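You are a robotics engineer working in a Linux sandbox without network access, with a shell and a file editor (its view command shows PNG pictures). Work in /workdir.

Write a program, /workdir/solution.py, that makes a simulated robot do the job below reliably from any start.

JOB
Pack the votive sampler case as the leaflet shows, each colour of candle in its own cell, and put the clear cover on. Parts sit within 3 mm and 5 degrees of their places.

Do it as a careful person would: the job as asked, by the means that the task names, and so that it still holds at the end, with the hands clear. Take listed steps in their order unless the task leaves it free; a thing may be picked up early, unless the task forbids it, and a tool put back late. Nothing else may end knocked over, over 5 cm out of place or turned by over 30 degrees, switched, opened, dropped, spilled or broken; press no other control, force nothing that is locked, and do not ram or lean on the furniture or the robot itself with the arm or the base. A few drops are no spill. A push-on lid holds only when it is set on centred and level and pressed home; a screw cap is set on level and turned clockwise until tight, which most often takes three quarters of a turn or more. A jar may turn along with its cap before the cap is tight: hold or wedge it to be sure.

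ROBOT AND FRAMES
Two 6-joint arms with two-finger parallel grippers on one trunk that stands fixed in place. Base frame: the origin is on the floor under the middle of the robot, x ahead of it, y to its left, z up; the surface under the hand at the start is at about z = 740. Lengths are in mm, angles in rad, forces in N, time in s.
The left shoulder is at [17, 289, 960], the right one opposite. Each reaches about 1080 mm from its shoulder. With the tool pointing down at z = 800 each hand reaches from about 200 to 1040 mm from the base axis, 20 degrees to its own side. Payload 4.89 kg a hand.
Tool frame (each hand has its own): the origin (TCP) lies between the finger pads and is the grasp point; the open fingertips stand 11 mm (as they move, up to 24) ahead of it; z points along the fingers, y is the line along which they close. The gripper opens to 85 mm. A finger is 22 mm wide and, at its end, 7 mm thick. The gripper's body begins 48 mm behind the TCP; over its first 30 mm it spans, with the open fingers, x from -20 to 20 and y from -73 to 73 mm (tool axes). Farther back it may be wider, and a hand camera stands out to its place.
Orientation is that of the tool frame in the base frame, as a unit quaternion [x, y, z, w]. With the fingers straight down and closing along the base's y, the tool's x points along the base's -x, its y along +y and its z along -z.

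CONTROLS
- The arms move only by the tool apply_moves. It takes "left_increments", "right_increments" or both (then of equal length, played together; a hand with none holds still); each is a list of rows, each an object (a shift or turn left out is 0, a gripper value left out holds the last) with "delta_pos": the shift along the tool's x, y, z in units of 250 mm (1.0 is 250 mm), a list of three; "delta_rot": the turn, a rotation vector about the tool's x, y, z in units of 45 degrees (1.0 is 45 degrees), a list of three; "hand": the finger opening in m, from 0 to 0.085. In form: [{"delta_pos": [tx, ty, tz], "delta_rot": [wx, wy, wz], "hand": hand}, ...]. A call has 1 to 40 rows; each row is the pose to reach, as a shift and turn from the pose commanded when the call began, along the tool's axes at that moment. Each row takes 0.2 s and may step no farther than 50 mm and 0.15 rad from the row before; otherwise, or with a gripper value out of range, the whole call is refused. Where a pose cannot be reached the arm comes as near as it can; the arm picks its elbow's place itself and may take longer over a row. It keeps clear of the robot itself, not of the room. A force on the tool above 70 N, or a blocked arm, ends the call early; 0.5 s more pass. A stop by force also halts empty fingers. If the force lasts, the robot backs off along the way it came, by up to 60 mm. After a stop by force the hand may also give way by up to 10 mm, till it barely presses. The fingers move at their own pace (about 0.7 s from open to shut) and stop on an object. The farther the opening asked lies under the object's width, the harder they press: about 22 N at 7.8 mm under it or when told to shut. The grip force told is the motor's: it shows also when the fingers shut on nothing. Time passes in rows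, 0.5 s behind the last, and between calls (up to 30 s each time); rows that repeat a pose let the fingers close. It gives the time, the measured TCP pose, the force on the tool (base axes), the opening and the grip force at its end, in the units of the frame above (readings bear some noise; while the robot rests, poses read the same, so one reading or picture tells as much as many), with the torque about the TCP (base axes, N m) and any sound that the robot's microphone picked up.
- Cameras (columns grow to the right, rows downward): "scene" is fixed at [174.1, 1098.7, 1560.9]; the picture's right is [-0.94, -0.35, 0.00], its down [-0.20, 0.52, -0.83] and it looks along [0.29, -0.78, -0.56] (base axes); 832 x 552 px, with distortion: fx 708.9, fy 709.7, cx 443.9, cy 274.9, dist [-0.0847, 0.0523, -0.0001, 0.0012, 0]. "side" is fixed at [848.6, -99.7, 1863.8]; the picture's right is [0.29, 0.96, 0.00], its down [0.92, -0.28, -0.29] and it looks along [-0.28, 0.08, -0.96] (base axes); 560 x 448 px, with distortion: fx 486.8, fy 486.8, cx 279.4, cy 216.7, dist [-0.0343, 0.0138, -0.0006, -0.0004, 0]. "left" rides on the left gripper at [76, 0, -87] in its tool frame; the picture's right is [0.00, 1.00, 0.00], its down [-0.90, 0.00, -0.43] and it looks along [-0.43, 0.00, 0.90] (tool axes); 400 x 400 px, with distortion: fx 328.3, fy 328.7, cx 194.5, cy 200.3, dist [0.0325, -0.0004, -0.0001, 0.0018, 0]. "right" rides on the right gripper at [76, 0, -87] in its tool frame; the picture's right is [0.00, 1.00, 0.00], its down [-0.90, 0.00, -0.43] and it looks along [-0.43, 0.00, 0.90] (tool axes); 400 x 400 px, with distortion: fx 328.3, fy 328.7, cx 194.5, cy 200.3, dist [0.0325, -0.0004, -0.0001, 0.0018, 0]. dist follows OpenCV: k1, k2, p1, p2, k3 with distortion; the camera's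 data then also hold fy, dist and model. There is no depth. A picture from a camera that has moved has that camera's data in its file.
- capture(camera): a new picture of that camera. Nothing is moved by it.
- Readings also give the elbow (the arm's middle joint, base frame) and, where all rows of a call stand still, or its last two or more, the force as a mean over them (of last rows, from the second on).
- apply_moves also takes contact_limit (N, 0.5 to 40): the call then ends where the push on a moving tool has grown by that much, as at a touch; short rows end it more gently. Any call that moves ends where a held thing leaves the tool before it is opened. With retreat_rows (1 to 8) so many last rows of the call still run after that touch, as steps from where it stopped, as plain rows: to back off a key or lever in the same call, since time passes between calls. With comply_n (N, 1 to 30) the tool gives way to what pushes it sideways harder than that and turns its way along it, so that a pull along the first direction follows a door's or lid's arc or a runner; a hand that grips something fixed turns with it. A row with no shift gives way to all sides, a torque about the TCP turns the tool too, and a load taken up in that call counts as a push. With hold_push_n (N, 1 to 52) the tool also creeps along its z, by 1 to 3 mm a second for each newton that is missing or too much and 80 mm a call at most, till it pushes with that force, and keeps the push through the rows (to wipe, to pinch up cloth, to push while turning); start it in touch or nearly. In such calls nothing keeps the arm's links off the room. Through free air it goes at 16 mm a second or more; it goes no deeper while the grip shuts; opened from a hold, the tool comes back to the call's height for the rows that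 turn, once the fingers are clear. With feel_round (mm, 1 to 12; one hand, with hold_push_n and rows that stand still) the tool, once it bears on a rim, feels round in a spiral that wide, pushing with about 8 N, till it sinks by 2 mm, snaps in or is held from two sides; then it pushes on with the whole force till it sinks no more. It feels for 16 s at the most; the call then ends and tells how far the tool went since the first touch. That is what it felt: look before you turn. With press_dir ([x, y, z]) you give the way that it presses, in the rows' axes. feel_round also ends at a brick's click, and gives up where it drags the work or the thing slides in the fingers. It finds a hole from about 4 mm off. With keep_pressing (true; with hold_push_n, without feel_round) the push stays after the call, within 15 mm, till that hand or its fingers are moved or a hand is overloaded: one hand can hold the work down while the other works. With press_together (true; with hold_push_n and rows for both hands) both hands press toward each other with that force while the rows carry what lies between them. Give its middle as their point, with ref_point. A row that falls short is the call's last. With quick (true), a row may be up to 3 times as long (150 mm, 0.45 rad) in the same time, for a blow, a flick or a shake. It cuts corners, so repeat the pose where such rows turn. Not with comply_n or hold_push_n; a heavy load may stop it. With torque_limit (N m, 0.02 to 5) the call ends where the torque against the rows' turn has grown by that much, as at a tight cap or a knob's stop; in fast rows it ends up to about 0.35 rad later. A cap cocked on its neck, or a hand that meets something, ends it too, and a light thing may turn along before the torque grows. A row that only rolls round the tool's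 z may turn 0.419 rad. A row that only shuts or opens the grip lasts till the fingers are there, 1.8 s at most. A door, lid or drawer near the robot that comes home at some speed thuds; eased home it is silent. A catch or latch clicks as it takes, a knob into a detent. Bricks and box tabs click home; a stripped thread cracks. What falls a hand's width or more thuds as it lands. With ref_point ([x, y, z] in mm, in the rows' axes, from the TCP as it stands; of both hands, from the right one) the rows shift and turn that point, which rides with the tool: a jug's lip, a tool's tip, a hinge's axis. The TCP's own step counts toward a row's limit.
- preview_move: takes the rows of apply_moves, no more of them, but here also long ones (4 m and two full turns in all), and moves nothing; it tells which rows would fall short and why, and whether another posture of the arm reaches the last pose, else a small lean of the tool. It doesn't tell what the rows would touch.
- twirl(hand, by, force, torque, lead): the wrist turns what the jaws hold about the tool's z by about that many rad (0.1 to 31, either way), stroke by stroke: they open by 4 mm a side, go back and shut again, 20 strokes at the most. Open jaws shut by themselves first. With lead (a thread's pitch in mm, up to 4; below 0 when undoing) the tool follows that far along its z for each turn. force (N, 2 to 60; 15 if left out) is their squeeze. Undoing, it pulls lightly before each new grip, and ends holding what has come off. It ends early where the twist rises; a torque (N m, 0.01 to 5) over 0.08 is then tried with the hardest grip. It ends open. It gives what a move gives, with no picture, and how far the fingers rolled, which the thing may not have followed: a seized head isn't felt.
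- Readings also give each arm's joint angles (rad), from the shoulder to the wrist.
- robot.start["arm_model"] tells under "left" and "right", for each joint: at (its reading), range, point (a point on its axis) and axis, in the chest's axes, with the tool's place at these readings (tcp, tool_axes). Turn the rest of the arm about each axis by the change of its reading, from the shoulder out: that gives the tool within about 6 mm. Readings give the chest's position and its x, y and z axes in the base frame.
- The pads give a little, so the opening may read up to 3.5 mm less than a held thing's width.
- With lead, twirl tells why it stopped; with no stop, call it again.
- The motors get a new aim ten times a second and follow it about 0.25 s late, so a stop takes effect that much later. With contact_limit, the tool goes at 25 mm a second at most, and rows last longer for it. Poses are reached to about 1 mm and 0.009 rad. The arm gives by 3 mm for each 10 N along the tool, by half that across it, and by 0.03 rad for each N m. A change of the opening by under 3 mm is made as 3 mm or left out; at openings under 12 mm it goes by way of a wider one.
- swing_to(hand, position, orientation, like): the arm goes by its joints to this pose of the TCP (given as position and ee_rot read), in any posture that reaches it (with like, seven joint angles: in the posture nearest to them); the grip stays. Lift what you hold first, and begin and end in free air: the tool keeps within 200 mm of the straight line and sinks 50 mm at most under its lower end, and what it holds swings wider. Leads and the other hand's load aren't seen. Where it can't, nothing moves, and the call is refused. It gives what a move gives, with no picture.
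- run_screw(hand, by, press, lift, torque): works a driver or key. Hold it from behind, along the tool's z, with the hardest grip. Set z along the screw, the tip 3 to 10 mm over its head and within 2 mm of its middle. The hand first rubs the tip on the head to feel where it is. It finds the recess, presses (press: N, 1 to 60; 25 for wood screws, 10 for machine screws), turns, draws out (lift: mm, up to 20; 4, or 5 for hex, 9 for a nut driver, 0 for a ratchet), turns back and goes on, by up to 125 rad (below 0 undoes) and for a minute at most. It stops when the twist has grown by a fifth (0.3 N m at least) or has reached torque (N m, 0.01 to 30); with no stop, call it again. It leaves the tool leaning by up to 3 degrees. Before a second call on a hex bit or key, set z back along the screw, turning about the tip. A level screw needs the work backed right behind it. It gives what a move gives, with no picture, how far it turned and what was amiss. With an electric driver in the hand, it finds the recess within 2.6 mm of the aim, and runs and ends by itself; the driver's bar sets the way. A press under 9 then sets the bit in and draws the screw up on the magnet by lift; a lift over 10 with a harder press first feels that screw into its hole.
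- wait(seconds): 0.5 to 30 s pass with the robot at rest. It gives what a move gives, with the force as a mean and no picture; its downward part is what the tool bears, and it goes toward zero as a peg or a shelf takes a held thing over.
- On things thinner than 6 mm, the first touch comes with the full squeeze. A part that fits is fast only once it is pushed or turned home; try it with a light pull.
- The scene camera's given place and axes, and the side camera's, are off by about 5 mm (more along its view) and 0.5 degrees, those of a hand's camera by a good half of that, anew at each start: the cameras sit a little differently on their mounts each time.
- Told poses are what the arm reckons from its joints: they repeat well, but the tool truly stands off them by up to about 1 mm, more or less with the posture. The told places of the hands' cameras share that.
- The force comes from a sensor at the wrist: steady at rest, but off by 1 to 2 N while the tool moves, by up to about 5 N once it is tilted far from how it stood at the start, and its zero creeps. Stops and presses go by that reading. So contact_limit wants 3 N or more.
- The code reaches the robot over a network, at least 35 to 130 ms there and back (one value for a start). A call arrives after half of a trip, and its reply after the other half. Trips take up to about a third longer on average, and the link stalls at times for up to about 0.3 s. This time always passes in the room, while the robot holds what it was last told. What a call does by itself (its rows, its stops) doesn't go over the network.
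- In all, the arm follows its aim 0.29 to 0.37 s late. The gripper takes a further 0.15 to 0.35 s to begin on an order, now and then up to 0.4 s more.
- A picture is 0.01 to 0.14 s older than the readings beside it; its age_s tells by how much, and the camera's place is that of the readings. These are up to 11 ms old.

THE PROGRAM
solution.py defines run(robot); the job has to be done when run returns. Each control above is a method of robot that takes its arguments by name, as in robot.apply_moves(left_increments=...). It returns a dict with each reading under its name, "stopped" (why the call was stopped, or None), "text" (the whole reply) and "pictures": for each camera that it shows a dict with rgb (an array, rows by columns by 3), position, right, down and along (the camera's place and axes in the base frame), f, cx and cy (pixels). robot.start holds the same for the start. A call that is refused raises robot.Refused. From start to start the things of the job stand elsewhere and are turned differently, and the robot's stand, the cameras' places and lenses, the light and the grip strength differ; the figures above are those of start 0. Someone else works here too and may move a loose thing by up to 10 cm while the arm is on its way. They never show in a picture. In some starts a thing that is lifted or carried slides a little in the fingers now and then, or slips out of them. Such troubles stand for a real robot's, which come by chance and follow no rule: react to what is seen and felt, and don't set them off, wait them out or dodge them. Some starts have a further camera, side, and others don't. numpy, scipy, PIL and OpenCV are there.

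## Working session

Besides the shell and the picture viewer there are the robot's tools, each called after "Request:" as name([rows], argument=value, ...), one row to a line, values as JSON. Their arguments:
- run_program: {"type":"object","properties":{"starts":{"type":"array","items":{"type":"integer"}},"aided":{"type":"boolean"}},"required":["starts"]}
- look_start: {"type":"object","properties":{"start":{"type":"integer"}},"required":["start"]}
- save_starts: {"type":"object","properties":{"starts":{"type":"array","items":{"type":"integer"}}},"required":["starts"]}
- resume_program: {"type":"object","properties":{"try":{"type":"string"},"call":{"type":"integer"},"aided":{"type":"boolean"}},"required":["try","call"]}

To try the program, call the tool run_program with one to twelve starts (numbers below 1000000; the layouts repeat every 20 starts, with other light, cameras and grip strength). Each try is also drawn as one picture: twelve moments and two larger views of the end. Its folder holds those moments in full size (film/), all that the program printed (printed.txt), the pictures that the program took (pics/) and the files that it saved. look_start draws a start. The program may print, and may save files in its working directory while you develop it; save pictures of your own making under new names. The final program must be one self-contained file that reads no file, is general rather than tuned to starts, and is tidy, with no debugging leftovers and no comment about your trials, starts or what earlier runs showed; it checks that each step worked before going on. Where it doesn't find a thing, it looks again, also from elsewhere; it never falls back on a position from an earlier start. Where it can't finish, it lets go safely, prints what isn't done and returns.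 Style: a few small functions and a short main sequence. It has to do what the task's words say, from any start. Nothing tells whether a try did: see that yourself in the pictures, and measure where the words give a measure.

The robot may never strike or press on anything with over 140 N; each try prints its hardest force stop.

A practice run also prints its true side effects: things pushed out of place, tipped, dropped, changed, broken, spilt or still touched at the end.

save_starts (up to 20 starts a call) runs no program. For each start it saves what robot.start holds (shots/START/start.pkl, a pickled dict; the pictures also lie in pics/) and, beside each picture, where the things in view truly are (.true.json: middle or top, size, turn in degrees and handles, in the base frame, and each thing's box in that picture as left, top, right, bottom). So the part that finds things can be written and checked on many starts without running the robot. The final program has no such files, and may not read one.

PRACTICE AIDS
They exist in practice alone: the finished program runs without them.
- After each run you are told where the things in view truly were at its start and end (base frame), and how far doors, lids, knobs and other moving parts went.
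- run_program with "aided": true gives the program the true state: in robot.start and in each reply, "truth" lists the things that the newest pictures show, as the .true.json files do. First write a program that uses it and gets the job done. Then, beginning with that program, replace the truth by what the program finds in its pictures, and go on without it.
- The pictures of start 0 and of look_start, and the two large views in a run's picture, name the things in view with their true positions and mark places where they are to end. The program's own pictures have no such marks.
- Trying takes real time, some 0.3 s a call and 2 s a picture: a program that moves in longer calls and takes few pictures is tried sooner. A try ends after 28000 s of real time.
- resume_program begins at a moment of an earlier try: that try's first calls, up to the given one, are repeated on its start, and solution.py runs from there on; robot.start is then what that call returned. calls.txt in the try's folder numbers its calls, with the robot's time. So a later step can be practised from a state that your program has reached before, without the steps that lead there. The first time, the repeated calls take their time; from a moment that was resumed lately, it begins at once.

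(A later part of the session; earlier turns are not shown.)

```bash
cd /workdir; for r in 024_start60 024_start66; do echo == $r; sed -n '/held thing left/,$p' runs/$r/trace.txt | grep -E "resting|feel|picked|handed|STOP" | sed 's/the commanded pose is now the measured one//' | cut -c1-175 | head -24; done
```

```text
== 024_start60
 208 c121 !! STOP ['pack', 'insert'] stopped in row 4 (left hand): the held thing left the tool;  [] (728.0 164.3 935.9 | -84.0 -0.3 0.1) 0.0
 290 c172    resting? #40 short divider (826.6 260.1 746.0 | 91.1 0.0 0.0) -> (829.2 249.6 741.8 | 90.8 0.1 -25.8) 0.53 
 304 c180    resting? #43 short divider (778.0 191.0 740.0 | 89.4 0.0 0.0) -> (760.4 192.8 749.1 | 90.3 -0.3 68.9) 0.78  err [0.5 0.9 1.1] tilt 69
 316 c184    feel 2.6 touch F[-0.6 -0.5  1.1]
 405 c238    resting? #58 short divider (826.8 260.9 746.0 | 90.7 0.0 0.0) -> (828.7 277.1 741.2 | -89.1 0.2 25.7) 0.56 
 419 c246    resting? #61 short divider (778.0 152.0 740.0 | 89.4 0.0 0.0) -> (761.4 154.4 748.1 | 90.9 0.0 66.4) 0.78  err [0.6 0.1 0.7] tilt 68
 430 c250    feel 3.3 touch F[-0.1 -0.3  1.1]
 521 c305    resting? #76 short divider (748.3 262.2 746.0 | 90.9 0.0 0.0) -> (748.1 262.1 746.0 | 90.9 0.0 0.0) 0.87  err [ 0.2 -0.1  0. ] tilt 0
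 537 c313    resting? #79 short divider (781.7 193.4 746.0 | 90.1 0.0 0.0) -> (758.7 192.8 751.3 | 90.8 0.0 79.4) 0.73  err [-0.3  0.5  1.9] tilt 69
 547 c316    feel 2.9 touch F[-0.4 -0.8  1.4]
 634 c369    resting? #94 short divider (789.5 199.2 746.0 | 90.9 0.0 0.0) -> (760.1 211.9 747.5 | 90.9 0.0 90.0) 0.49 
 648 c377    resting? #97 short divider (778.0 152.0 740.0 | 89.4 0.0 0.0) -> (760.5 154.3 748.3 | 90.9 0.0 66.8) 0.79  err [0.1 0.8 1.8] tilt 69
 658 c380    feel 2.8 touch F[ 0.4 -0.5  0.8]
 750 c436    resting? #112 short divider (748.4 262.5 746.0 | 90.9 0.0 0.0) -> (748.2 262.2 746.0 | 90.9 0.0 0.0) 0.86  err [ 0.3 -0.1  0. ] tilt 0
 766 c444    resting? #115 short divider (782.5 192.9 746.0 | 90.1 0.0 0.0) -> (757.7 192.5 750.6 | 91.0 0.3 77.8) 0.75  err [ 0.8 -0.   1.6] tilt 70
 776 c447    feel 3.6 touch F[ 0.2 -0.6  1.1]
 866 c502    resting? #130 short divider (748.5 262.0 746.0 | 91.0 0.0 0.0) -> (748.4 261.8 746.0 | 91.0 0.0 0.0) 0.89  err [ 0.9 -0.   0. ] tilt 0
 881 c510    resting? #133 short divider (826.6 259.6 746.0 | 91.2 0.0 0.0) -> (829.2 249.5 741.6 | 91.7 -1.9 -26.1) 0.53 
 894 c517    resting? #136 short divider (775.0 152.0 740.0 | 89.4 0.0 0.0) -> (757.5 154.1 751.0 | 90.7 -0.0 80.4) 0.77  err [ 0.4 -0.1  1.4] tilt 71
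 904 c520    feel 3.4 touch F[ 0.1 -0.9  0.9]
 988 c570    resting? #151 short divider (834.0 291.4 746.0 | 91.0 0.0 0.0) -> (829.5 279.0 741.6 | 90.3 1.2 -25.9) 0.53 
1002 c578    resting? #154 short divider (775.0 191.0 740.0 | 89.4 0.0 0.0) -> (757.7 190.8 747.6 | 90.7 -0.1 66.6) 0.75  err [-0.2  0.4  1.2] tilt 71
1014 c582    feel 3.4 touch F[-0.2 -0.6  1.5]
1102 c636    resting? #169 short divider (826.6 296.1 746.0 | 91.1 0.0 0.0) -> (828.5 307.0 742.8 | 91.2 -1.2 -25.9) 0.55 
== 024_start66
 209 c123 !! STOP ['pack', 'pick'] stopped in row 5 (left hand): the held thing left the tool;  [] (828.8 195.1 857.3 | -86.0 -0.2 -0.3) 0.0
 291 c174    resting? #40 short divider (840.3 216.1 746.0 | 91.9 0.0 0.0) -> (832.6 215.3 757.1 | 94.4 -0.4 108.8) 0.81  err [-0.7 -0.1  0.6] tilt 109
 302 c178    feel 4.5 touch F[ 1.1 -0.5  1.7]
 389 c230    resting? #55 short divider (840.6 182.1 746.0 | 93.7 0.0 0.0) -> (833.1 181.2 756.7 | 94.2 -0.4 108.0) 0.78  err [-0.5 -0.7  0.4] tilt 108
 400 c234    feel 4.2 touch F[0.6 0.2 1.7]
 490 c289    resting? #70 short divider (825.0 218.6 746.0 | 92.7 0.0 0.0) -> (821.2 217.9 757.1 | 93.6 -0.2 108.6) 0.79  err [-0.1 -0.5  0.7] tilt 108
 500 c292    feel 4.1 touch F[1.1 0.2 2.1]
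 585 c343    resting? #85 short divider (830.2 185.6 746.0 | 92.6 0.0 0.0) -> (822.4 184.8 756.8 | 93.7 -0.6 107.8) 0.78  err [ 0.1 -0.8  0.5] tilt 108
 595 c346    feel 4.2 touch F[0.8 0.6 1. ]
 689 c404    resting? #100 short divider (826.0 187.0 746.0 | 95.2 0.0 0.0) -> (821.6 168.2 756.7 | 92.7 -0.4 108.3) 0.82  err [-0.2  0.   0.3] tilt 108
 699 c407    feel 4.6 touch F[1.1 0.6 0.8]
 786 c460    resting? #115 short divider (812.0 215.9 746.0 | 91.9 0.0 0.0) -> (809.0 206.0 756.3 | 91.8 -0.1 108.6) 0.78  err [-0.4 -0.5 -0.1] tilt 109
 796 c463    feel 4.6 touch F[0.8 0.3 0.1]
 887 c519    resting? #130 short divider (813.7 184.3 746.0 | 93.4 0.0 0.0) -> (808.7 169.5 757.0 | 91.4 -0.4 108.4) 0.80  err [-0.1 -0.1  0.5] tilt 108
 898 c523    feel 3.9 touch F[0.7 0.3 0.8]
 990 c580    resting? #145 short divider (752.9 285.6 746.0 | 90.4 0.0 0.0) -> (752.8 285.2 746.0 | 90.3 0.0 0.0) 0.85  err [-0.4 -1.1  0. ] tilt 0
1004 c587    resting? #148 short divider (801.1 209.7 746.0 | 90.1 0.0 0.0) -> (798.1 203.7 757.0 | 90.5 -0.2 108.9) 0.79  err [-0.  -0.4  0.5] tilt 109
1014 c590    feel 4.1 touch F[1.6 0.1 0.5]
1102 c644    resting? #163 short divider (828.5 252.1 746.0 | 89.5 0.0 0.0) -> (838.1 245.4 747.5 | -90.6 0.0 90.0) 0.35 
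1115 c651    resting? #166 short divider (811.0 173.0 740.0 | 89.4 0.0 0.0) -> (794.1 172.3 757.7 | 89.9 -0.2 108.8) 0.76  err [-0.4 -0.6  1.1] tilt 109
1125 c654    feel 3.4 touch F[ 1.2 -0.3  2.1]
1214 c709    resting? #181 short divider (786.4 182.3 746.0 | 90.2 0.0 0.0) -> (786.1 183.0 738.6 | -91.1 -0.5 13.7) 0.45 
1230 c718    resting? #184 short divider (811.0 158.0 740.0 | 89.4 0.0 0.0) -> (793.2 156.0 758.1 | 89.8 -6.1 104.5) 0.78  err [-0.7 -0.1  0.6] tilt 105
1241 c722    feel 2.3 touch F[ 1.  -0.7  2. ]
```

View /workdir/runs/024_start57/film.png

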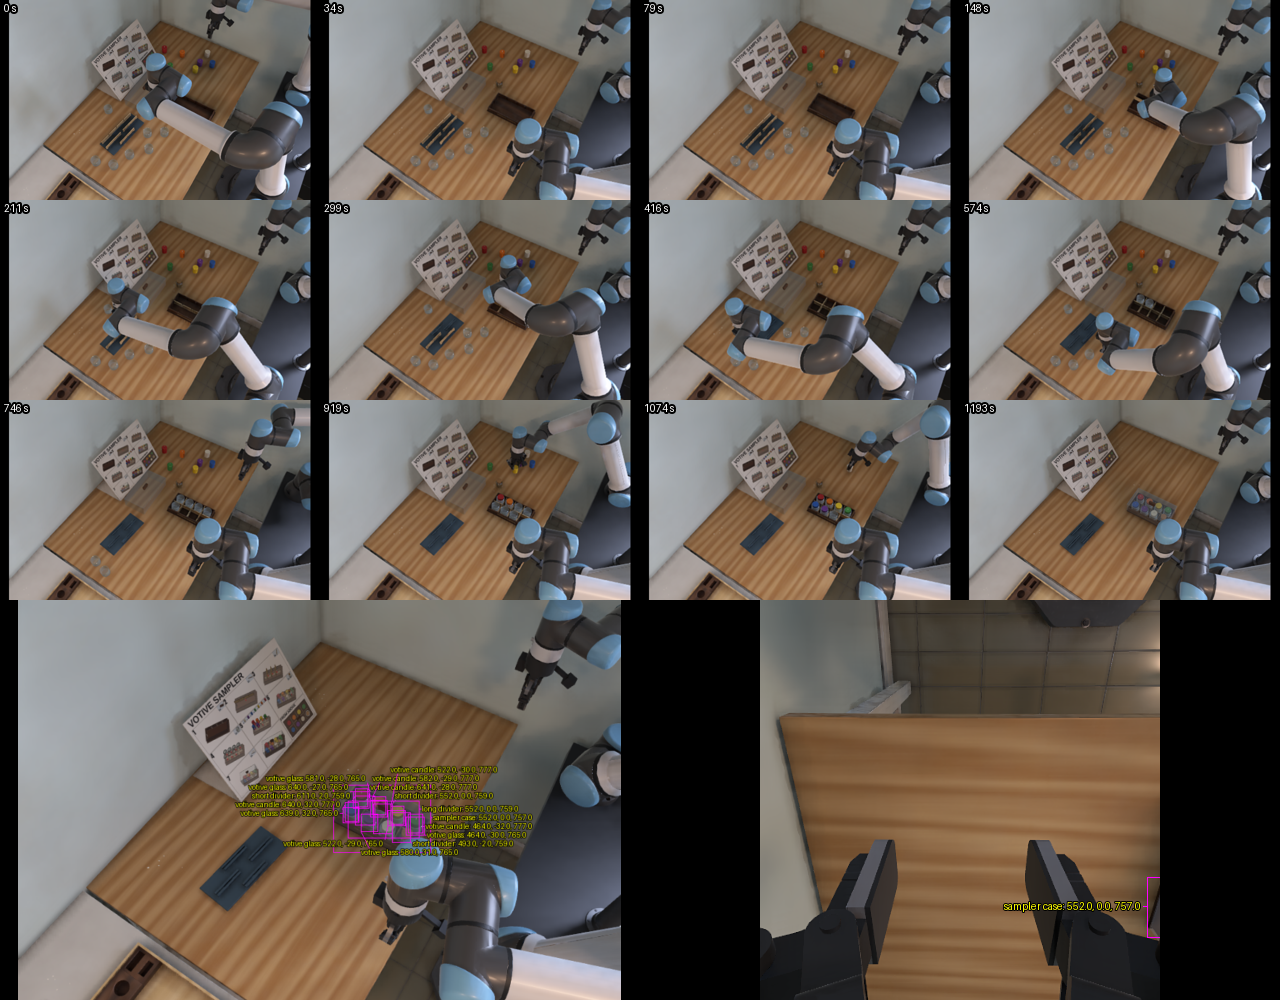

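```bash
cd /workdir; wc p1.py p2.py; cat p1.py
```

```text
  331  2238 16238 p1.py
  577  3398 28392 p2.py
  908  5636 44630 total
"""Packs the votive sampler case: dividers, glasses, candles, match jar and clear cover.

Lengths are in mm, angles in rad.  A pose is (x, y, z, yaw, pitch, roll) in the base frame and
places the middle of a thing's underside.  Everything is found with the two hand cameras.
"""
import warnings
from collections import namedtuple
from contextlib import suppress
from functools import cached_property
from itertools import product

import cv2
import numpy as np
from scipy import ndimage
from scipy.spatial.transform import Rotation

warnings.filterwarnings('ignore', 'Gimbal lock')

TABLE = 740.0
UP = np.array([0.0, 0.0, 1.0])


# ---------------------------------------------------------------- geometry

def wrap(angle, period=2 * np.pi):
    return (angle + period / 2) % period - period / 2


def heading(yaw):
    return np.array([np.cos(yaw), np.sin(yaw), 0.0])


def pose(x, y, z, yaw=0.0, pitch=0.0):
    return np.array([x, y, z, yaw, pitch, 0.0])


def axes(at):
    return Rotation.from_euler('ZYX', at[3:6]).as_matrix()


def place(points, at):
    """Points of a thing's own frame, in the base frame."""
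    return np.asarray(points, float) @ axes(at).T + at[:3]


def local(points, at):
    return (np.asarray(points, float) - at[:3]) @ axes(at)


def absolute(at, frame):
    """A pose given in a frame, in the base frame."""
    return np.r_[place(at[:3], frame), Rotation.from_matrix(axes(frame) @ axes(at)).as_euler('ZYX')]


def relative(at, frame):
    return np.r_[local(at[:3], frame), Rotation.from_matrix(axes(frame).T @ axes(at)).as_euler('ZYX')]


def raised(at, height):
    return at + pose(0, 0, height)


def backed(at, distance):
    """The pose moved along its own z."""
    return absolute(pose(0, 0, distance), at)


def tilt(at):
    return np.arccos(np.cos(at[4]) * np.cos(at[5]))


def corners(xs, ys, zs):
    return np.array([(x, y, z) for x in xs for y in ys for z in zs], float)


def box(x, y, *zs):
    return corners((-x, x), (-y, y), zs)


def rings(*levels):
    return np.array([heading(a) * r + UP * z for r, z in levels for a in np.arange(36) * np.pi / 18])


def outside(points, half):
    """Level distance of points from a centred disc (half = [radius]) or rectangle; negative within."""
    if len(half) == 1:
        return np.hypot(points[..., 0], points[..., 1]) - half[0]
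    return (np.abs(points[..., :2]) - half).max(-1)


def fingertip(opening):
    """How far the fingertips stand ahead of the TCP."""
    return np.interp(opening, (20, 37, 46, 60, 85), (24, 22.6, 21.4, 18.8, 11))


def fingers(opening):
    """Convex pieces of the fingers in the hand's frame: from the TCP, x away from the camera and z toward the wrist."""
    gap, tip = opening / 2, -fingertip(opening)
    pad = corners((-11, 11), (gap, gap + 7), (tip, tip + 38))
    link = np.vstack([corners((-8, 8), (gap + 7, gap + 11), (tip + 10,)), corners((-16, 16), (gap + 3, gap + 24), (tip + 50,))])
    knuckle = np.vstack([corners((-10, 10), (gap + 20, gap + 42), (tip + 36,)), corners((-20, 20), (gap + 3, 78), (48,))])
    return [part * (1, side, 1) for part in (pad, link, knuckle) for side in (1, -1)]


# ---------------------------------------------------------------- the things

# half, height: the room it takes up.  width: between the fingers.  grip: where the fingertips go, along it and above
# its underside.  outlines: convex pieces that show in a picture, the whole first, each with the mix of View.channels
# in which it exceeds its surroundings (None: any edge will do).  presses: points on its top for pressing it home.
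# mark: points that tell its top from its bottom, with the mix in which they exceed their match at the other end.
Kind = namedtuple('Kind', 'half height width grip outlines presses mark', defaults=[(), ()])
DARK, PALE, BLUISH, BROWN = (-.6, -.6, -.3, 0), (.7, .7, 0, 0), (-.5, 0, .5, 1), (0, 0, 0, -1)
CANDLE = Kind((18.5,), 46, 37, (0, 36.5), [(rings((17, 0), (18.5, 45.5)), None), (rings((18.5, 45.5)), None)])
TINTS = {'red': (.88, .39, -.38), 'orange': (.35, -.43, -.11), 'yellow': (-.12, -.76, .16), 'green': (-.81, -.24, -.25),
         'blue': (-.72, .90, -.12), 'purple': (.22, 1.1, -.25), 'white': (-.20, .20, .40), 'glass': (-.21, .27, .05)}
KINDS = {
    **{colour: CANDLE for colour in TINTS},
    'glass': Kind((23,), 40, 46, (0, 30.5), [(rings((23, 0), (23, 40)), None), (rings((23, 40)), None)],
                  mark=(corners((-10, 0, 10), (-8, 0, 8), (39,)), BROWN)),
    'jar': Kind((20.5,), 64, 41, (0, 33), [(rings((20.5, 0), (20.5, 47), (15.8, 64)), None),
                                           (rings((20.5, 47), (15.8, 64)), None), (rings((15.8, 64)), None)]),
    'long divider': Kind((116, 1.5), 28, 3, (-37, 13), [(box(116, 1.5, 0, 28), PALE)], (-88, 88),
                         (corners((-59, 0, 59), (1.5,), (18, 21, 24)), DARK)),
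    'short divider': Kind((57, 1.5), 28, 3, (22, 13), [(box(57, 1.5, 0, 28), PALE)], (-30, 30),
                          (corners((0,), (1.5,), (4, 7, 10)), DARK)),
    'cover': Kind((127, 68), 93, 14, (0, 75), [(np.vstack([box(17, 6, 71), box(19, 7, 93)]), DARK),
                                                 (box(19, 7, 93), None)], (0,)),
    'case': Kind((126.5, 67.5), 34, 0, (), [(np.vstack([box(126.5, 67.5, 0, 5), box(121.5, 62.5, 34)]), BLUISH),
                                            (box(116.5, 57.5, 34), DARK)]),
    'rack': Kind((126, 52), 34, 0, (), [(box(126, 52, 0, 6), BLUISH)]),
}
LOOKALIKES = {'white': 'glass', 'long divider': 'short divider'}
RACK_SLOTS = {'long divider': [(0, 40), (0, -40)], 'short divider': [(0, 40), (0, -40), (66, 0), (-66, 0)]}

# The leaflet's steps: each part with its seat in the case (x to the right, y to the back).
COLOURS = ('red', 'orange', 'yellow', 'green', 'blue', 'purple', 'white')
CELLS = [(x, y) for y in (29.5, -29.5) for x in (-88.5, -29.5, 29.5, 88.5)]
STEPS = [('long divider', pose(0, 0, 5)),
         *[('short divider', pose(x, 0, 5, np.pi / 2)) for x in (-59, 0, 59)],
         *[('glass', pose(*cell, 5)) for cell in CELLS[:7]],
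         *[(colour, pose(*cell, 10)) for colour, cell in zip(COLOURS, CELLS)],
         ('jar', pose(*CELLS[7], 5)),
         ('cover', pose(0, 0, 5))]


# ---------------------------------------------------------------- pictures

def sample(image, uv):
    uv = np.asarray(uv, np.float32)
    values = cv2.remap(image, uv.reshape(-1, uv.shape[-2], 2), None, cv2.INTER_LINEAR)
    return values.reshape(uv.shape[:-1] + image.shape[2:])


def ramp(value, low, high):
    return np.clip((value - low) / (high - low), 0, 1).astype(np.float32)


class View:
    """A hand camera's picture.  The mount corrects the camera's told place: a shift (mm) and a turn (1/200 rad)."""

    def __init__(self, picture, mount, hand, opening):
        self.picture, self.mount = picture, mount
        self.blocked = [place(part, hand) for part in fingers(opening)]
        self.rgb = picture['rgb'].astype(np.float32)
        self.told = np.array([picture[k] for k in ('right', 'down', 'along')])
        self.eye = np.array(picture['position'])

    def project(self, points, correction=0):
        mount = self.mount + correction
        turn = cv2.Rodrigues(mount[3:] / 200)[0] @ self.told
        q = (points - (self.eye + mount[:3] @ self.told)) @ turn.T
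        x, y = (q[..., k] / np.maximum(q[..., 2], 1) for k in (0, 1))
        k1, k2, p1, p2, _ = self.picture['dist']
        r = np.minimum(x * x + y * y, 2)
        g = 1 + k1 * r + k2 * r * r
        u = x * g + 2 * p1 * x * y + p2 * r
        v = y * g + 2 * p2 * x * y + p1 * r
        u, v = u + 2 * p2 * x * x, v + 2 * p1 * y * y
        return np.stack([self.picture['cx'] + self.picture['f'] * u, self.picture['cy'] + self.picture['fy'] * v], -1)

    def clear(self, margin=5):
        """1 where the picture shows the room; 0 at its border and where the fingers or their load block the view."""
        mask = np.pad(np.ones(np.subtract(self.rgb.shape[:2], 8), np.float32), 4)
        for points in self.blocked:
            hull = cv2.convexHull(np.clip(self.project(points), -3000, 3000).astype(np.int32))
            cv2.fillConvexPoly(mask, hull, 0)
            cv2.polylines(mask, [hull], True, 0, margin)
        return mask

    @cached_property
    def tint(self):
        """Log red/green, log blue/green and log brightness, each less that of the table top."""
        log = np.log(cv2.GaussianBlur(self.rgb, (0, 0), .8) + 6)
        tint = np.dstack([log[..., 0] - log[..., 1], log[..., 2] - log[..., 1], log.mean(2)])
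        wood = (tint[..., 0] > .1) & (tint[..., 0] < .5) & (tint[..., 1] < -.22) & (tint[..., 1] > -.6)
        if wood.sum() < 2000:
            return tint - np.float32((.29, -.36, 4.6))
        wood &= tint[..., 2] > np.percentile(tint[wood, 2], 90) - .6
        return tint - np.median(tint[wood], 0)

    @cached_property
    def channels(self):
        """Red, green, blue, and a blueness that shadows leave alone."""
        return np.dstack([self.rgb, 100 * self.tint[..., 1]])

    def likeness(self, name):
        """How much each pixel looks like that thing, from 0 to 1."""
        red, blue, light = np.moveaxis(self.tint, 2, 0)
        if name == 'table':
            return ramp(np.hypot(red, blue), .26, .18) * ramp(light, -.9, -.7)
        if name == 'case':
            return ramp(light, -.25, -.6) * ramp(red, -.3, -.15) * ramp(blue, .06, .14)
        if name == 'rack':
            return ramp(light, -.1, -.4) * ramp(blue - red, .6, .9)
        if name == 'cover':
            return ramp(light - cv2.blur(light, (61, 61)), -.1, -.3) * ramp(red, -.15, -.05) * ramp(red, .6, .4)
        if name in RACK_SLOTS:
            return ramp(light, -.1, .35) * ramp(np.hypot(red + .06, blue - .04), .2, .1)
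        if name == 'jar':
            detail = np.abs(light - cv2.GaussianBlur(light, (0, 0), 2))
            return ramp(cv2.GaussianBlur(detail, (0, 0), 2), .012, .035) * ramp(np.hypot(red, blue), .65, .45)
        want = np.float32(TINTS[name])
        size = np.hypot(*want[:2])
        along = (red * want[0] + blue * want[1]) / size ** 2
        across = np.abs(red * want[1] - blue * want[0]) / size
        darkest = .15 if name == 'white' else want[2] - .4
        return (ramp(along, .3, .7) * ramp(along, 2.4, 1.8) * ramp(across, .12 + .25 * size, .06 + .12 * size)
                * ramp(light, darkest - .2, darkest))


# ---------------------------------------------------------------- finding things roughly

STEP = 3.0
GRID = np.dstack(np.meshgrid(np.arange(220, 1250, STEP), np.arange(-820, 700, STEP), [0.0]))


def plan_view(views, name, *heights):
    """How much the views agree that a place has the thing's look at all these heights: -0.5 to 0.5."""
    total, weights = -2e-4, 1e-3
    for view in views:
        like, clear = view.likeness(name), view.clear(margin=11)
        layers = [view.project(GRID + UP * (TABLE + h)) for h in heights]
        steep = (view.eye[2] - TABLE) / np.linalg.norm(GRID + UP * TABLE - view.eye, axis=2)
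        weight = np.min([sample(clear, uv) for uv in layers], 0) * steep ** 4
        total = total + weight * (np.min([sample(like, uv) for uv in layers], 0) - .5)
        weights = weights + weight
    return (total / weights).astype(np.float32)


def spot(views, name, allowed=1):
    """Likely places of a thing on the table (of a divider: lying flat), as (score, pose), best first."""
    kind = KINDS[name]
    half, heights = {'case': ((121.5, 62.5), (5, 34)), 'rack': (kind.half, (5,)), 'cover': ((19, 7), (71, 92)),
                     'jar': (kind.half, (10, 40)), 'long divider': ((116, 14), (5,)),
                     'short divider': ((57, 14), (5,))}.get(name, (kind.half, (3, kind.height - 3)))
    seen, band = plan_view(views, name, *heights), min(14, half[-1] * .6 + 3)
    span = np.arange(-int((sum(half) + band) / STEP), int((sum(half) + band) / STEP) + 1) * STEP
    patch = np.dstack(np.meshgrid(span, span, [0.0]))
    yaws = np.arange(0, np.pi, .06) if len(half) == 2 else [0.0]
    scores = []
    for yaw in yaws:
        gap = outside(local(patch, pose(0, 0, 0, yaw)), half)
        inner, outer = (gap < 0) & (gap > -band), (gap > 1.5) & (gap < band)
        scores.append(cv2.filter2D(seen, -1, inner / inner.sum() - outer / outer.sum(), borderType=cv2.BORDER_CONSTANT))
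    best, turn = np.max(scores, 0) * allowed, np.take(yaws, np.argmax(scores, 0))
    peaks = (best == ndimage.maximum_filter(best, int(2.6 * half[0] / STEP))) & (best > .1)
    found = [(score, pose(x, y, TABLE, yaw)) for score, (x, y, _), yaw in zip(best[peaks], GRID[peaks], turn[peaks])]
    return sorted(found, key=lambda f: -f[0])


# ---------------------------------------------------------------- measuring things by their outlines

def outline(view, hull, state):
    """Points along a hull's outline (own frame), with their pixels and outward normals in the picture."""
    def pixels(points):
        return view.project(place(points, state[:6]), state[6:])

    ring = hull[cv2.convexHull(pixels(hull).astype(np.float32), returnPoints=False)[:, 0]]
    sides = np.roll(ring, -1, 0) - ring
    counts = np.maximum(2, 60 * np.linalg.norm(sides, axis=1) / np.linalg.norm(view.eye - state[:3])).astype(int)
    along = np.concatenate([(np.arange(n) + 1) / (n + 1) for n in counts])[:, None]
    sides = np.repeat(sides, counts, 0)
    points = np.repeat(ring, counts, 0) + along * sides
    tangent = pixels(points + sides * 1e-3) - pixels(points)
    return points, pixels(points), tangent[:, ::-1] * (1, -1) / (np.linalg.norm(tangent, axis=1)[:, None] + 1e-9)


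def edges(view, uv, normals, reach, contrast):
    """For each pixel, the best edge along its normal, and whether there is one."""
    offsets = np.arange(-reach - 3, reach + 3.1, .5)
    line = uv[:, None] + offsets[:, None] * normals[:, None]
    profile = np.mean([sample(view.channels, line + k * normals[:, None, ::-1] * (1, -1)) for k in (-1, 0, 1)], 0)
    fall = -2 * ndimage.gaussian_filter1d(profile, 1.6, axis=1, order=1)
    strength = np.linalg.norm(fall[..., :3], axis=2) if contrast is None else fall @ contrast
    peaks = strength * (strength == ndimage.maximum_filter1d(strength, 3, axis=1)) * (np.abs(offsets) <= reach)
    best = np.clip((peaks * np.exp(-(offsets / reach) ** 2)).argmax(1), 1, len(offsets) - 2)
    rows = np.arange(len(uv))
    a, b, c = (strength[rows, best + k] for k in (-1, 0, 1))
    offset = offsets[best] + .25 * np.clip((a - c) / np.minimum(a - 2 * b + c, -1e-6), -2, 2)
    return uv + offset[:, None] * normals, peaks[rows, best] > 2


def fit(views, name, guess, slack, reaches=(10, 6, 4, 2.5, 2), mount_slack=np.zeros(6)):
    """Fits a pose to the edges in the views; slack says how far each figure may stray from the guess.

    Returns the pose, the share of the outline that lies on edges, and a correction of the camera's mount.
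    """
    start, scale = np.r_[guess, np.zeros(6)], np.r_[slack, mount_slack]
    steps, state = np.diag(scale)[scale > 0], start.copy()
    masks = [view.clear() for view in views]
    for reach in reaches:
        matches, shown = [], 0
        for view, mask in zip(views, masks):
            for hull, contrast in KINDS[name].outlines[:1 if reach > 3 else None]:
                points, uv, normals = outline(view, hull, state)
                target, found = edges(view, uv, normals, reach, contrast)
                free = sample(mask, uv) > .99
                found &= free & (sample(mask, target) > .99)
                matches.append((view, points[found], target[found], normals[found]))
                shown += free.sum()

        def misses(x):
            return np.concatenate([((v.project(place(p, x[:6]), x[6:]) - t) * n).sum(1) for v, p, t, n in matches])

        for _ in range(4):
            miss = misses(state)
            slope = np.array([(misses(state + step * 1e-3) - miss) * 1e3 for step in steps])
            weighted = slope / (miss ** 2 + (.25 * reach) ** 2)
            strayed = (state - start)[scale > 0] / scale[scale > 0]
            state = state - np.linalg.solve(weighted @ slope.T + np.eye(len(steps)), weighted @ miss + strayed) @ steps
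    return state[:6], (np.abs(misses(state)) < 1).sum() / max(shown, 40), state[6:]
```

```bash
cd /workdir; sed -n 1,420p p2.py
```

```text
PROPPED = (12, 12, 10, .1, .2, .2)


def sliding(slack):
    """The slack of a thing that rests on a known level."""
    return slack, slack, 0, .008 * slack, 0, 0


def measure(views, name, guess, slack):
    """The best fit from the guess and from places round it, as (pose, share of the outline on edges)."""
    best = guess, 0
    for shift in (0, *[1.3 * slack[0] * heading(k * np.pi / 3) for k in range(6)]):
        at, share, _ = fit(views, name, np.r_[guess[:3] + shift, guess[3:]], slack)
        best = max(best, (at, share), key=lambda found: found[1])
        if share > .75:
            break
    return best


def sight(views, name, guess, slack=sliding(4)):
    """A fit to those of many views that show the place best, as (pose, share of the outline on edges)."""
    def remoteness(view):
        return np.linalg.norm(view.eye + (100, 0, 0) - guess[:3]) - 500 * sample(view.clear(), view.project(guess[None, :3]))[0]

    return fit(sorted(views, key=remoteness)[:4], name, guess, slack, (8, 5, 3, 2))[:2]


def on_side(name, at):
    """The pose of a thing that lies on its side with its middle over that place."""
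    return backed(at + (0, 0, KINDS[name].half[-1], 0, 0, np.pi / 2), -KINDS[name].height / 2)


def wrong_end(views, kind, at):
    """How strongly the thing's mark shows at its other end instead."""
    def strength(points):
        return np.mean([sample(view.channels, view.project(place(points, at))) @ kind.mark[1] for view in views])

    return max(0, strength(kind.mark[0] * (1, 1, -1) + kind.height * UP) - strength(kind.mark[0])) if kind.mark else 0


def resting(views, name, near):
    """How a thing rests there, upright or on its side and level or propped on something, as (pose, certainty)."""
    kind = KINDS[name]
    turns = np.arange(12) * np.pi / 6 if len(kind.half) == 1 else (0, np.pi) if name in RACK_SLOTS else ()
    guesses, found = [near] + [on_side(name, near + pose(0, 0, 0, turn)) for turn in turns], []
    for guess, (slack, doubt) in product(guesses, (((8, 8, 0, .2, 0, 0), 0), (PROPPED, .15))):
        at, share, _ = fit(views, name, guess, slack, (20, 14, 8, 5, 3, 2))
        found.append((at, share - doubt - (tilt(at) > 1) * wrong_end(views, kind, at) / 15))
    return max(found, key=lambda f: f[1])


# ---------------------------------------------------------------- the arms

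HOVER = 75


class Setback(Exception):
    """A step didn't go as planned; the job goes on after a new look at the table."""


class Arm:
    """One arm.  Its aims are poses of the hand's frame; with pitch and roll at 0 the fingers point down."""
    FLIP = np.diag([-1.0, 1.0, -1.0])

    def __init__(self, robot, name):
        self.robot, self.name, self.reading = robot, name, robot.start
        self.side = 1 if name == 'left' else -1
        self.shoulder = np.array([60, 420 * self.side, 960])
        self.mount = np.zeros(6)
        self.load = self.hold = None

    def read(self, what):
        return np.array(self.reading[f'{self.name}_{what}'])

    @property
    def tool(self):
        return Rotation.from_quat(self.read('ee_rot')).as_matrix()

    @property
    def at(self):
        return np.r_[self.read('position'), Rotation.from_matrix(self.tool @ self.FLIP).as_euler('ZYX')]

    def azimuth(self, aim):
        x, y, _ = place(242 * UP, aim) - self.shoulder
        return np.arctan2(y, x) + self.side * np.arcsin(min(1, 134 / np.hypot(x, y)))

    def posture(self, aim):
        """For an aim: by how much it overstretches the arm, the wrist's roll, and points round the wrist."""
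        ahead, _, back = axes(aim).T
        wrist, across = place(242 * UP, aim), heading(self.azimuth(aim) + np.pi / 2)
        out = np.cross(across, back) / np.linalg.norm(np.cross(across, back))
        joint = wrist - 100 * out + 134 * self.side * across
        housing = [joint + 51 * self.side * across + 42 * k * out for k in (-1, 1)]
        return (np.linalg.norm(joint - self.shoulder) - 813, np.arctan2(ahead @ np.cross(back, out), ahead @ out),
                np.vstack([wrist + box(45, 45, -45), housing]))

    def within_reach(self, aim):
        return np.r_[aim[:3] - max(0, self.posture(aim)[0]) * heading(self.azimuth(aim)), aim[3:]]

    def play(self, rows, **limits):
        self.reading = self.robot.apply_moves(**{f'{self.name}_increments': rows}, **limits)
        return self.reading['stopped']

    def move(self, *aims, **limits):
        """Goes through the aims, the wrist turning the way its joint allows.  Returns why it stopped early, if it did."""
        aims = np.array([self.at, *aims])
        aims[:, 3] = [self.azimuth(aim) + wrap(aim[3] - self.azimuth(aim)) for aim in aims]
        path = []
        for a, b in zip(aims, aims[1:]):
            count = 1 + int(max(np.linalg.norm((b - a)[:3]) / (8 if limits else 45), np.abs(b - a)[3:].sum() / .14))
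            path += list(np.linspace(a, b, count + 1)[1:])
        path += path[-1:] * 2
        for first in range(0, len(path), 40):
            tcp, tool = self.at[:3], self.tool
            rows = [{'delta_pos': list((aim[:3] - tcp) @ tool / 250),
                     'delta_rot': list(Rotation.from_matrix(tool.T @ axes(aim) @ self.FLIP).as_rotvec() / (np.pi / 4))}
                    for aim in path[first:first + 40]]
            if stopped := self.play(rows, **limits):
                return stopped

    def go(self, *aims):
        """A move through free air, made good where it ends off its aim."""
        aims = [self.within_reach(aim) for aim in aims]
        stopped = self.move(*aims)
        if not stopped and np.linalg.norm((self.at - aims[-1])[:3]) > .7:
            stopped = self.move(aims[-1])
        if stopped:
            raise Setback(f'the {self.name} arm {stopped}')

    def feel(self, aim, force=5, beyond=0):
        """Goes slowly to the aim, or on beyond it, till it touches.  Returns how far short of the aim it is then."""
        self.move(raised(aim, -beyond), contact_limit=force)
        return local(self.at[:3], aim)[2]

    def ease(self, height):
        """Comes down to that height in short steps, and gives way to whatever pushes the load aside."""
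        self.play([{}] * 5)
        rest = self.read('mean force')
        for _ in range(36):
            push = self.read('mean force') - rest
            step = .5 * heading(np.arctan2(push[1], push[0])) if push[2] > 1 else -1.5 * UP
            if self.at[2] < height or self.play([{'delta_pos': list(step @ self.tool / 250)}] * 5):
                return

    def open(self, opening):
        self.play([{'hand': max(0, opening) / 1000}] * 3)

    def spans(self, width):
        return max(1, width - 5) < self.read('opening') < width + 3

    def grip(self, thing, at, width):
        """Shuts the fingers on a thing at that pose.  They centre it and square it up if it stands along them."""
        self.open(width - 10)
        if not self.spans(width):
            raise Setback(f'the fingers missed the {thing.name}')
        hold = relative(at, self.at)
        self.load, self.hold = thing, hold if tilt(hold) > 1 else hold * (1, 0, 1, 0, 1, 0)

    def aim_for(self, goal):
        """The hand's pose that brings its load to the goal."""
        return absolute(relative(np.zeros(6), self.hold), goal)

    def release(self, level):
        """Lets the load stand on that level, and rises."""
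        thing, self.load = self.load, None
        x, y, _, yaw, _, _ = absolute(self.hold, self.at)
        self.open(thing.width + 9)
        thing.at = pose(x, y, level, yaw)
        self.go(raised(self.at, HOVER))

    def look(self):
        return View(self.robot.capture(camera=self.name)['pictures'][self.name], self.mount, self.at, self.read('opening'))

    def look_past_load(self):
        """A picture of the room.  It also tells how the load sits between the fingers, where it may have slid."""
        view, thing, guess = self.look(), self.load, absolute(self.hold, self.at)
        slack = (2, 1, 0, 0, 0, 0) if thing.name in RACK_SLOTS else (.1, .1, 0, 0, 0, 0)
        at, share = measure([view], thing.name, guess, slack)
        if thing.round:
            slid, slid_share = measure([view], thing.name, guess, (4, 4, 6, 0, .1, 0))
            at, share = (slid, slid_share) if slid_share > max(share + .3, .6) else (at, share)
        if share > .5:
            self.hold = relative(at, self.at) * (1, 1, 1, 0, 1, 0)
        view.blocked.append(place(thing.kind.outlines[0][0], absolute(self.hold, self.at)))
        return view


# ---------------------------------------------------------------- the room

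class Thing:
    def __init__(self, name, at):
        self.name, self.kind, self.at = name, KINDS[name], at
        self.round = len(self.kind.half) == 1
        self.packed = False

    @property
    def middle(self):
        return place(self.kind.height / 2 * UP, self.at)

    @property
    def lying(self):
        return tilt(self.at) > 1

    @property
    def width(self):
        return self.kind.height if self.lying and not self.round else self.kind.width

    def gap(self, points):
        """How far the points are from the room that it takes up."""
        inside, height = local(points, self.at), self.kind.height
        return np.maximum(outside(inside, self.kind.half), np.abs(inside[..., 2] - height / 2) - height / 2)

    def grasps(self):
        """Hand poses for gripping it; an upright round thing may be taken from any side, also with the hand leaning."""
        (along, height), ahead = self.kind.grip, fingertip(self.width)
        if self.lying:
            ends = [k * x for k in (-1, 1) for x in (1.3 * along, self.kind.half[0] - 8)]
            spots = [0] if self.round else ends if abs(tilt(self.at) - np.pi / 2) < .17 else []
            return [pose(*place((x, 0, 14), self.at)[:2], TABLE + self.round * (self.width / 2 - 8) + ahead,
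                         self.at[3] + self.round * np.pi / 2 + turn) for x, turn in product(spots, (0, np.pi))]
        turns, leans = (24, (0, .25, .45, .6)) if self.round else (2, (0,))
        return [backed(absolute(pose(*along * heading(turn)[:2], height - 10 * lean, turn, -lean), self.at), ahead)
                for turn, lean in product(np.arange(turns) * 2 * np.pi / turns, leans)]


class Room:
    """The table top, the walls behind it and to its right, and the leaflet that leans back on its stand."""

    def __init__(self, views):
        wood = plan_view(views, 'table', 0)
        labels, count = ndimage.label(ndimage.binary_opening(wood > .3, np.ones((9, 9))))
        if not count:
            raise Setback('the table is not to be seen')
        top = GRID[labels == np.bincount(labels[labels > 0]).argmax()]
        self.low, self.high = top.min(0), top.max(0)
        paper = ndimage.uniform_filter(wood * ((GRID >= self.low) & (GRID <= self.high)).all(2), (141, 65))
        self.leaflet = GRID[np.unravel_index(paper.argmin(), paper.shape)] + (-98, 0, TABLE)

    def gap(self, points):
        x, y, z = np.moveaxis(points - self.leaflet, -1, 0)
        return np.min([np.max([.53 * z - .85 * x, np.abs(y) - 212, z - 270], 0),
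                       self.high[0] + 8 - points[..., 0], points[..., 1] - self.low[1] + 8], 0)

    def clearance(self, things, points=GRID + UP * TABLE):
        """How far places on the table are from its edge and from everything on it."""
        inland = np.minimum(points - self.low, self.high - points)[..., :2].min(-1)
        return np.min([inland] + [other.gap(points) for other in (self, *things)], 0)

    def lane(self, arm, aim):
        """The place nearest to the aim where the hand can travel and turn with any load."""
        out = np.array([min(aim[0], self.leaflet[0] - 110), max(aim[1], self.low[1] + 190)]) - arm.shoulder[:2]
        return np.r_[arm.shoulder[:2] + out * min(1, 860 / np.linalg.norm(out)), max(aim[2], 935), aim[3:]]


# ---------------------------------------------------------------- the job

BODY = np.vstack([box(20, 73, 48), corners((-100, -75, -50), (-22, 0, 22), (62,))])
SURVEY = {'left': [(380, 470, 0), (650, 480, 0), (780, 260, 0), (520, 300, 0), (620, 90, 0), (360, 140, 0)],
          'right': [(380, -340, -.9), (650, -340, -.7), (780, -260, 0), (520, -280, 0), (620, -90, 0), (360, -140, 0)]}


class Packer:
    def __init__(self, robot):
        self.arms = [Arm(robot, 'left'), Arm(robot, 'right')]
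        self.room = self.case = None
        self.things = []

    def other(self, arm):
        return self.arms[arm is self.arms[0]]

    def nearer(self, at):
        return min(self.arms, key=lambda arm: np.linalg.norm(at[:3] - arm.shoulder))

    def park(self, arm):
        rest = pose(340, 370 * arm.side, 1060)
        if np.linalg.norm((arm.at - rest)[:3]) > 5:
            arm.go(*[self.room.lane(arm, arm.at)] if self.room else [], rest)

    def travel(self, arm, aim):
        self.park(self.other(arm))
        near = np.linalg.norm((arm.at - aim)[:2]) < 25 and abs(wrap(arm.at[3] - aim[3])) < .2
        arm.go(*[] if near else [self.room.lane(arm, arm.at), self.room.lane(arm, aim)], aim)

    def tour(self, arm, aims):
        """Pictures from high above the table."""
        self.park(self.other(arm))
        if not arm.load:
            arm.open(85)
        views = []
        for aim in aims:
            arm.go(aim)
            views.append(arm.look())
            if arm.load:
                views[-1].blocked.append(place(arm.load.kind.outlines[0][0], absolute(arm.hold, arm.at)))
        return views

    def calibrate(self, arm, views, case):
        """Corrects the camera's mount, so that views of the case from all sides agree."""
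        aims = [pose(case[0] + x, case[1], z, arm.azimuth(case) + turn)
                for x, z, turn in ((0, 980, 0), (0, 935, 1.5), (40, 1020, -1.5), (0, 950, -2.8))]
        _, share, correction = fit(views + self.tour(arm, aims), 'case', case, sliding(10), (14, 8, 5, 3, 2, 2),
                                   mount_slack=(3, 3, 3, 1.2, 1.2, 1.2))
        if share < .6:
            raise Setback('the views of the case disagree')
        arm.mount += correction

    def examine(self, views, thing, others):
        """Looks closely at a thing that may have fallen, and if need be at other places where it seems to be."""
        name, certainty = thing.name, 0
        others = [t for t in others if t is not thing and t.name != ('case' if name == 'cover' else 'rack')]
        places = [at for _, at in spot(views, name, self.room.clearance(others) > thing.kind.half[-1] / 2)[:12]]
        places.sort(key=lambda at: -sight(views, name, on_side(name, at) if name in RACK_SLOTS else at, PROPPED)[1])
        for near in (thing.at, *places[:2]):
            arm = self.nearer(near)
            aims = [pose(*near[:2] - 30 * heading(yaw)[:2], 930 + thing.kind.height, yaw)
                    for yaw in arm.azimuth(near) + (-1.2, 0, 1.2)]
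            close = self.tour(arm, [self.room.lane(arm, aim) for aim in aims])
            thing.at, certainty = max((thing.at, certainty), resting(close, name, near), key=lambda found: found[1])
            if certainty > .72:
                return

    def find(self, views, name, count, known, suspect=None):
        """The likeliest things of that name, besides those known.  One of the suspect's kind may have fallen."""
        if name in RACK_SLOTS:
            rack, = (thing for thing in known if thing.name == 'rack')
            slots = [absolute(pose(x, y, 6), rack.at) for x, y in RACK_SLOTS[name]]
            guesses = [(0, at) for at in slots if all(thing.gap(at[:3]) > 12 for thing in known if thing is not rack)]
        else:
            guesses = spot(views, name, self.room.clearance(known) > KINDS[name].half[-1] / 2)[:10]
        found = []
        for score, guess in guesses:
            at, share = sight(views, name, guess)
            rival = sight(views, LOOKALIKES[name], guess)[1] if name in LOOKALIKES else 0
            found.append((score + share - rival, share, Thing(name, at)))
        if len(found) < count:
            raise Setback(f'the {name} is not to be seen')
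        _, shares, things = zip(*sorted(found, key=lambda f: -f[0])[:count])
        for share, thing in zip(shares, things):
            if name == suspect and share < .7:
                self.examine(views, thing, [*known, *things])
        return things

    def take_stock(self, suspect):
        """Looks over the whole table for the case and, if the hands are empty, for the parts that are not in it."""
        held = [arm.load.name for arm in self.arms if arm.load]
        arms = [arm for arm in self.arms if not (arm.load and arm.load.name == 'cover')]
        tours = {arm: self.tour(arm, [pose(x, y, 1080, yaw) for x, y, yaw in SURVEY[arm.name]]) for arm in arms}
        views = sum(tours.values(), [])
        if not self.case:
            self.room = Room(views)
        case, = self.find(views, 'case', 1, [])
        for arm in arms[::-1]:
            if not arm.mount.any():
                self.calibrate(arm, tours[arm], case.at)
        front = self.case.at[3] if self.case else -np.pi / 2
        case.at[3] = front + wrap(case.at[3] - front, np.pi)
        inside = [t for t in self.things[1:] if self.case.gap(t.at[:3]) < 0 and (t.packed or t.name != 'cover')]
        for thing in inside:
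            thing.at = absolute(relative(thing.at, self.case.at), case.at)
        self.case, self.things = case, [case, *(self.things[1:] if held else inside)]
        for name in ('rack', 'cover', *COLOURS, 'glass', 'jar', *RACK_SLOTS):
            if count := ['rack', *(name for name, _ in STEPS)].count(name) - sum(t.name == name for t in self.things):
                self.things += self.find(views, name, count, self.things, suspect)

    def obstacles(self, thing):
        return [t for t in self.things if t is not thing and t.name not in RACK_SLOTS]

    def plan(self, arms, aims, thing):
        """The best (arm, aim, opening) of those that reach and keep clear, or None."""
        others = [t for t in self.obstacles(thing) if thing.lying or t.round or t.gap(thing.middle) > 0]
        options = []
        for arm, aim, opening in product(arms, aims, thing.width + np.array((20, 9))):
            _, roll, wrist = arm.posture(aim)
            if abs(roll) < 2.85 and arm.posture(raised(aim, 25))[0] < 0:
                points = np.vstack([place(np.vstack([*fingers(opening)[:4], BODY]), aim), wrist])
                gap = min(other.gap(points).min() for other in (self.room, *others))
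                cost = (60 * abs(aim[4]) - min(gap, 12) - .6 * opening + abs(wrap(aim[3] - arm.azimuth(aim)))
                        + np.linalg.norm(aim[:3] - arm.shoulder) / 100)
                options += [(cost, arm, aim, opening)] * bool(gap > 1)
        return min(options, key=lambda option: option[0])[1:] if options else None

    def check(self, views, thing, slack=6):
        """Measures a resting thing anew."""
        at, share = measure(views, thing.name, thing.at, sliding(slack))
        if share < (.45 if thing.name in ('jar', 'case') else .6):
            raise Setback(f'the {thing.name} is not where it was')
        thing.at = at

    def drag_clear(self, thing):
        """Draws a flat divider under a fingertip: away from what it lies against, or off the rack along its rails."""
        def room(shift):
            return min(other.gap(thing.middle + 2 * shift) for other in (self.room, *self.obstacles(thing)))

        way = 40 * heading(thing.at[3]) if room(0) < 0 else 25 * heading(thing.at[3] + np.pi / 2)
        arm, aim = self.nearer(thing.at), pose(*thing.middle + UP * fingertip(0), wrap(thing.at[3] + np.pi / 2, np.pi))
        self.travel(arm, raised(aim, HOVER))
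        arm.open(0)
        if arm.feel(aim, beyond=8) < 10:
            arm.move(*[arm.at] * 4, arm.at + pose(*max(way, -way, key=room)), hold_push_n=6)
        arm.go(raised(arm.at, HOVER))

    def pick(self, thing):
        """Grips the thing and lifts it.  Returns the arm that holds it."""
        choice = self.plan(self.arms, thing.grasps(), thing)
        if not choice:
            if thing.lying and not thing.round:
                self.drag_clear(thing)
            raise Setback(f'there is no way to grip the {thing.name}')
        arm, aim, opening = choice
        if not thing.lying:
            thing.at = absolute(pose(0, 0, 0, relative(aim, thing.at)[3]), thing.at)
        grasp = relative(aim, thing.at)
        top = local(thing.kind.outlines[0][0], grasp)[:, 2].max() + fingertip(thing.width)
        self.travel(arm, backed(aim, HOVER))
        arm.open(opening)
        for slack, distance in ((6, top + 16), (3, top + 10)):
            self.check([arm.look()], thing, slack)
            arm.go(backed(absolute(grasp, thing.at), distance))
```

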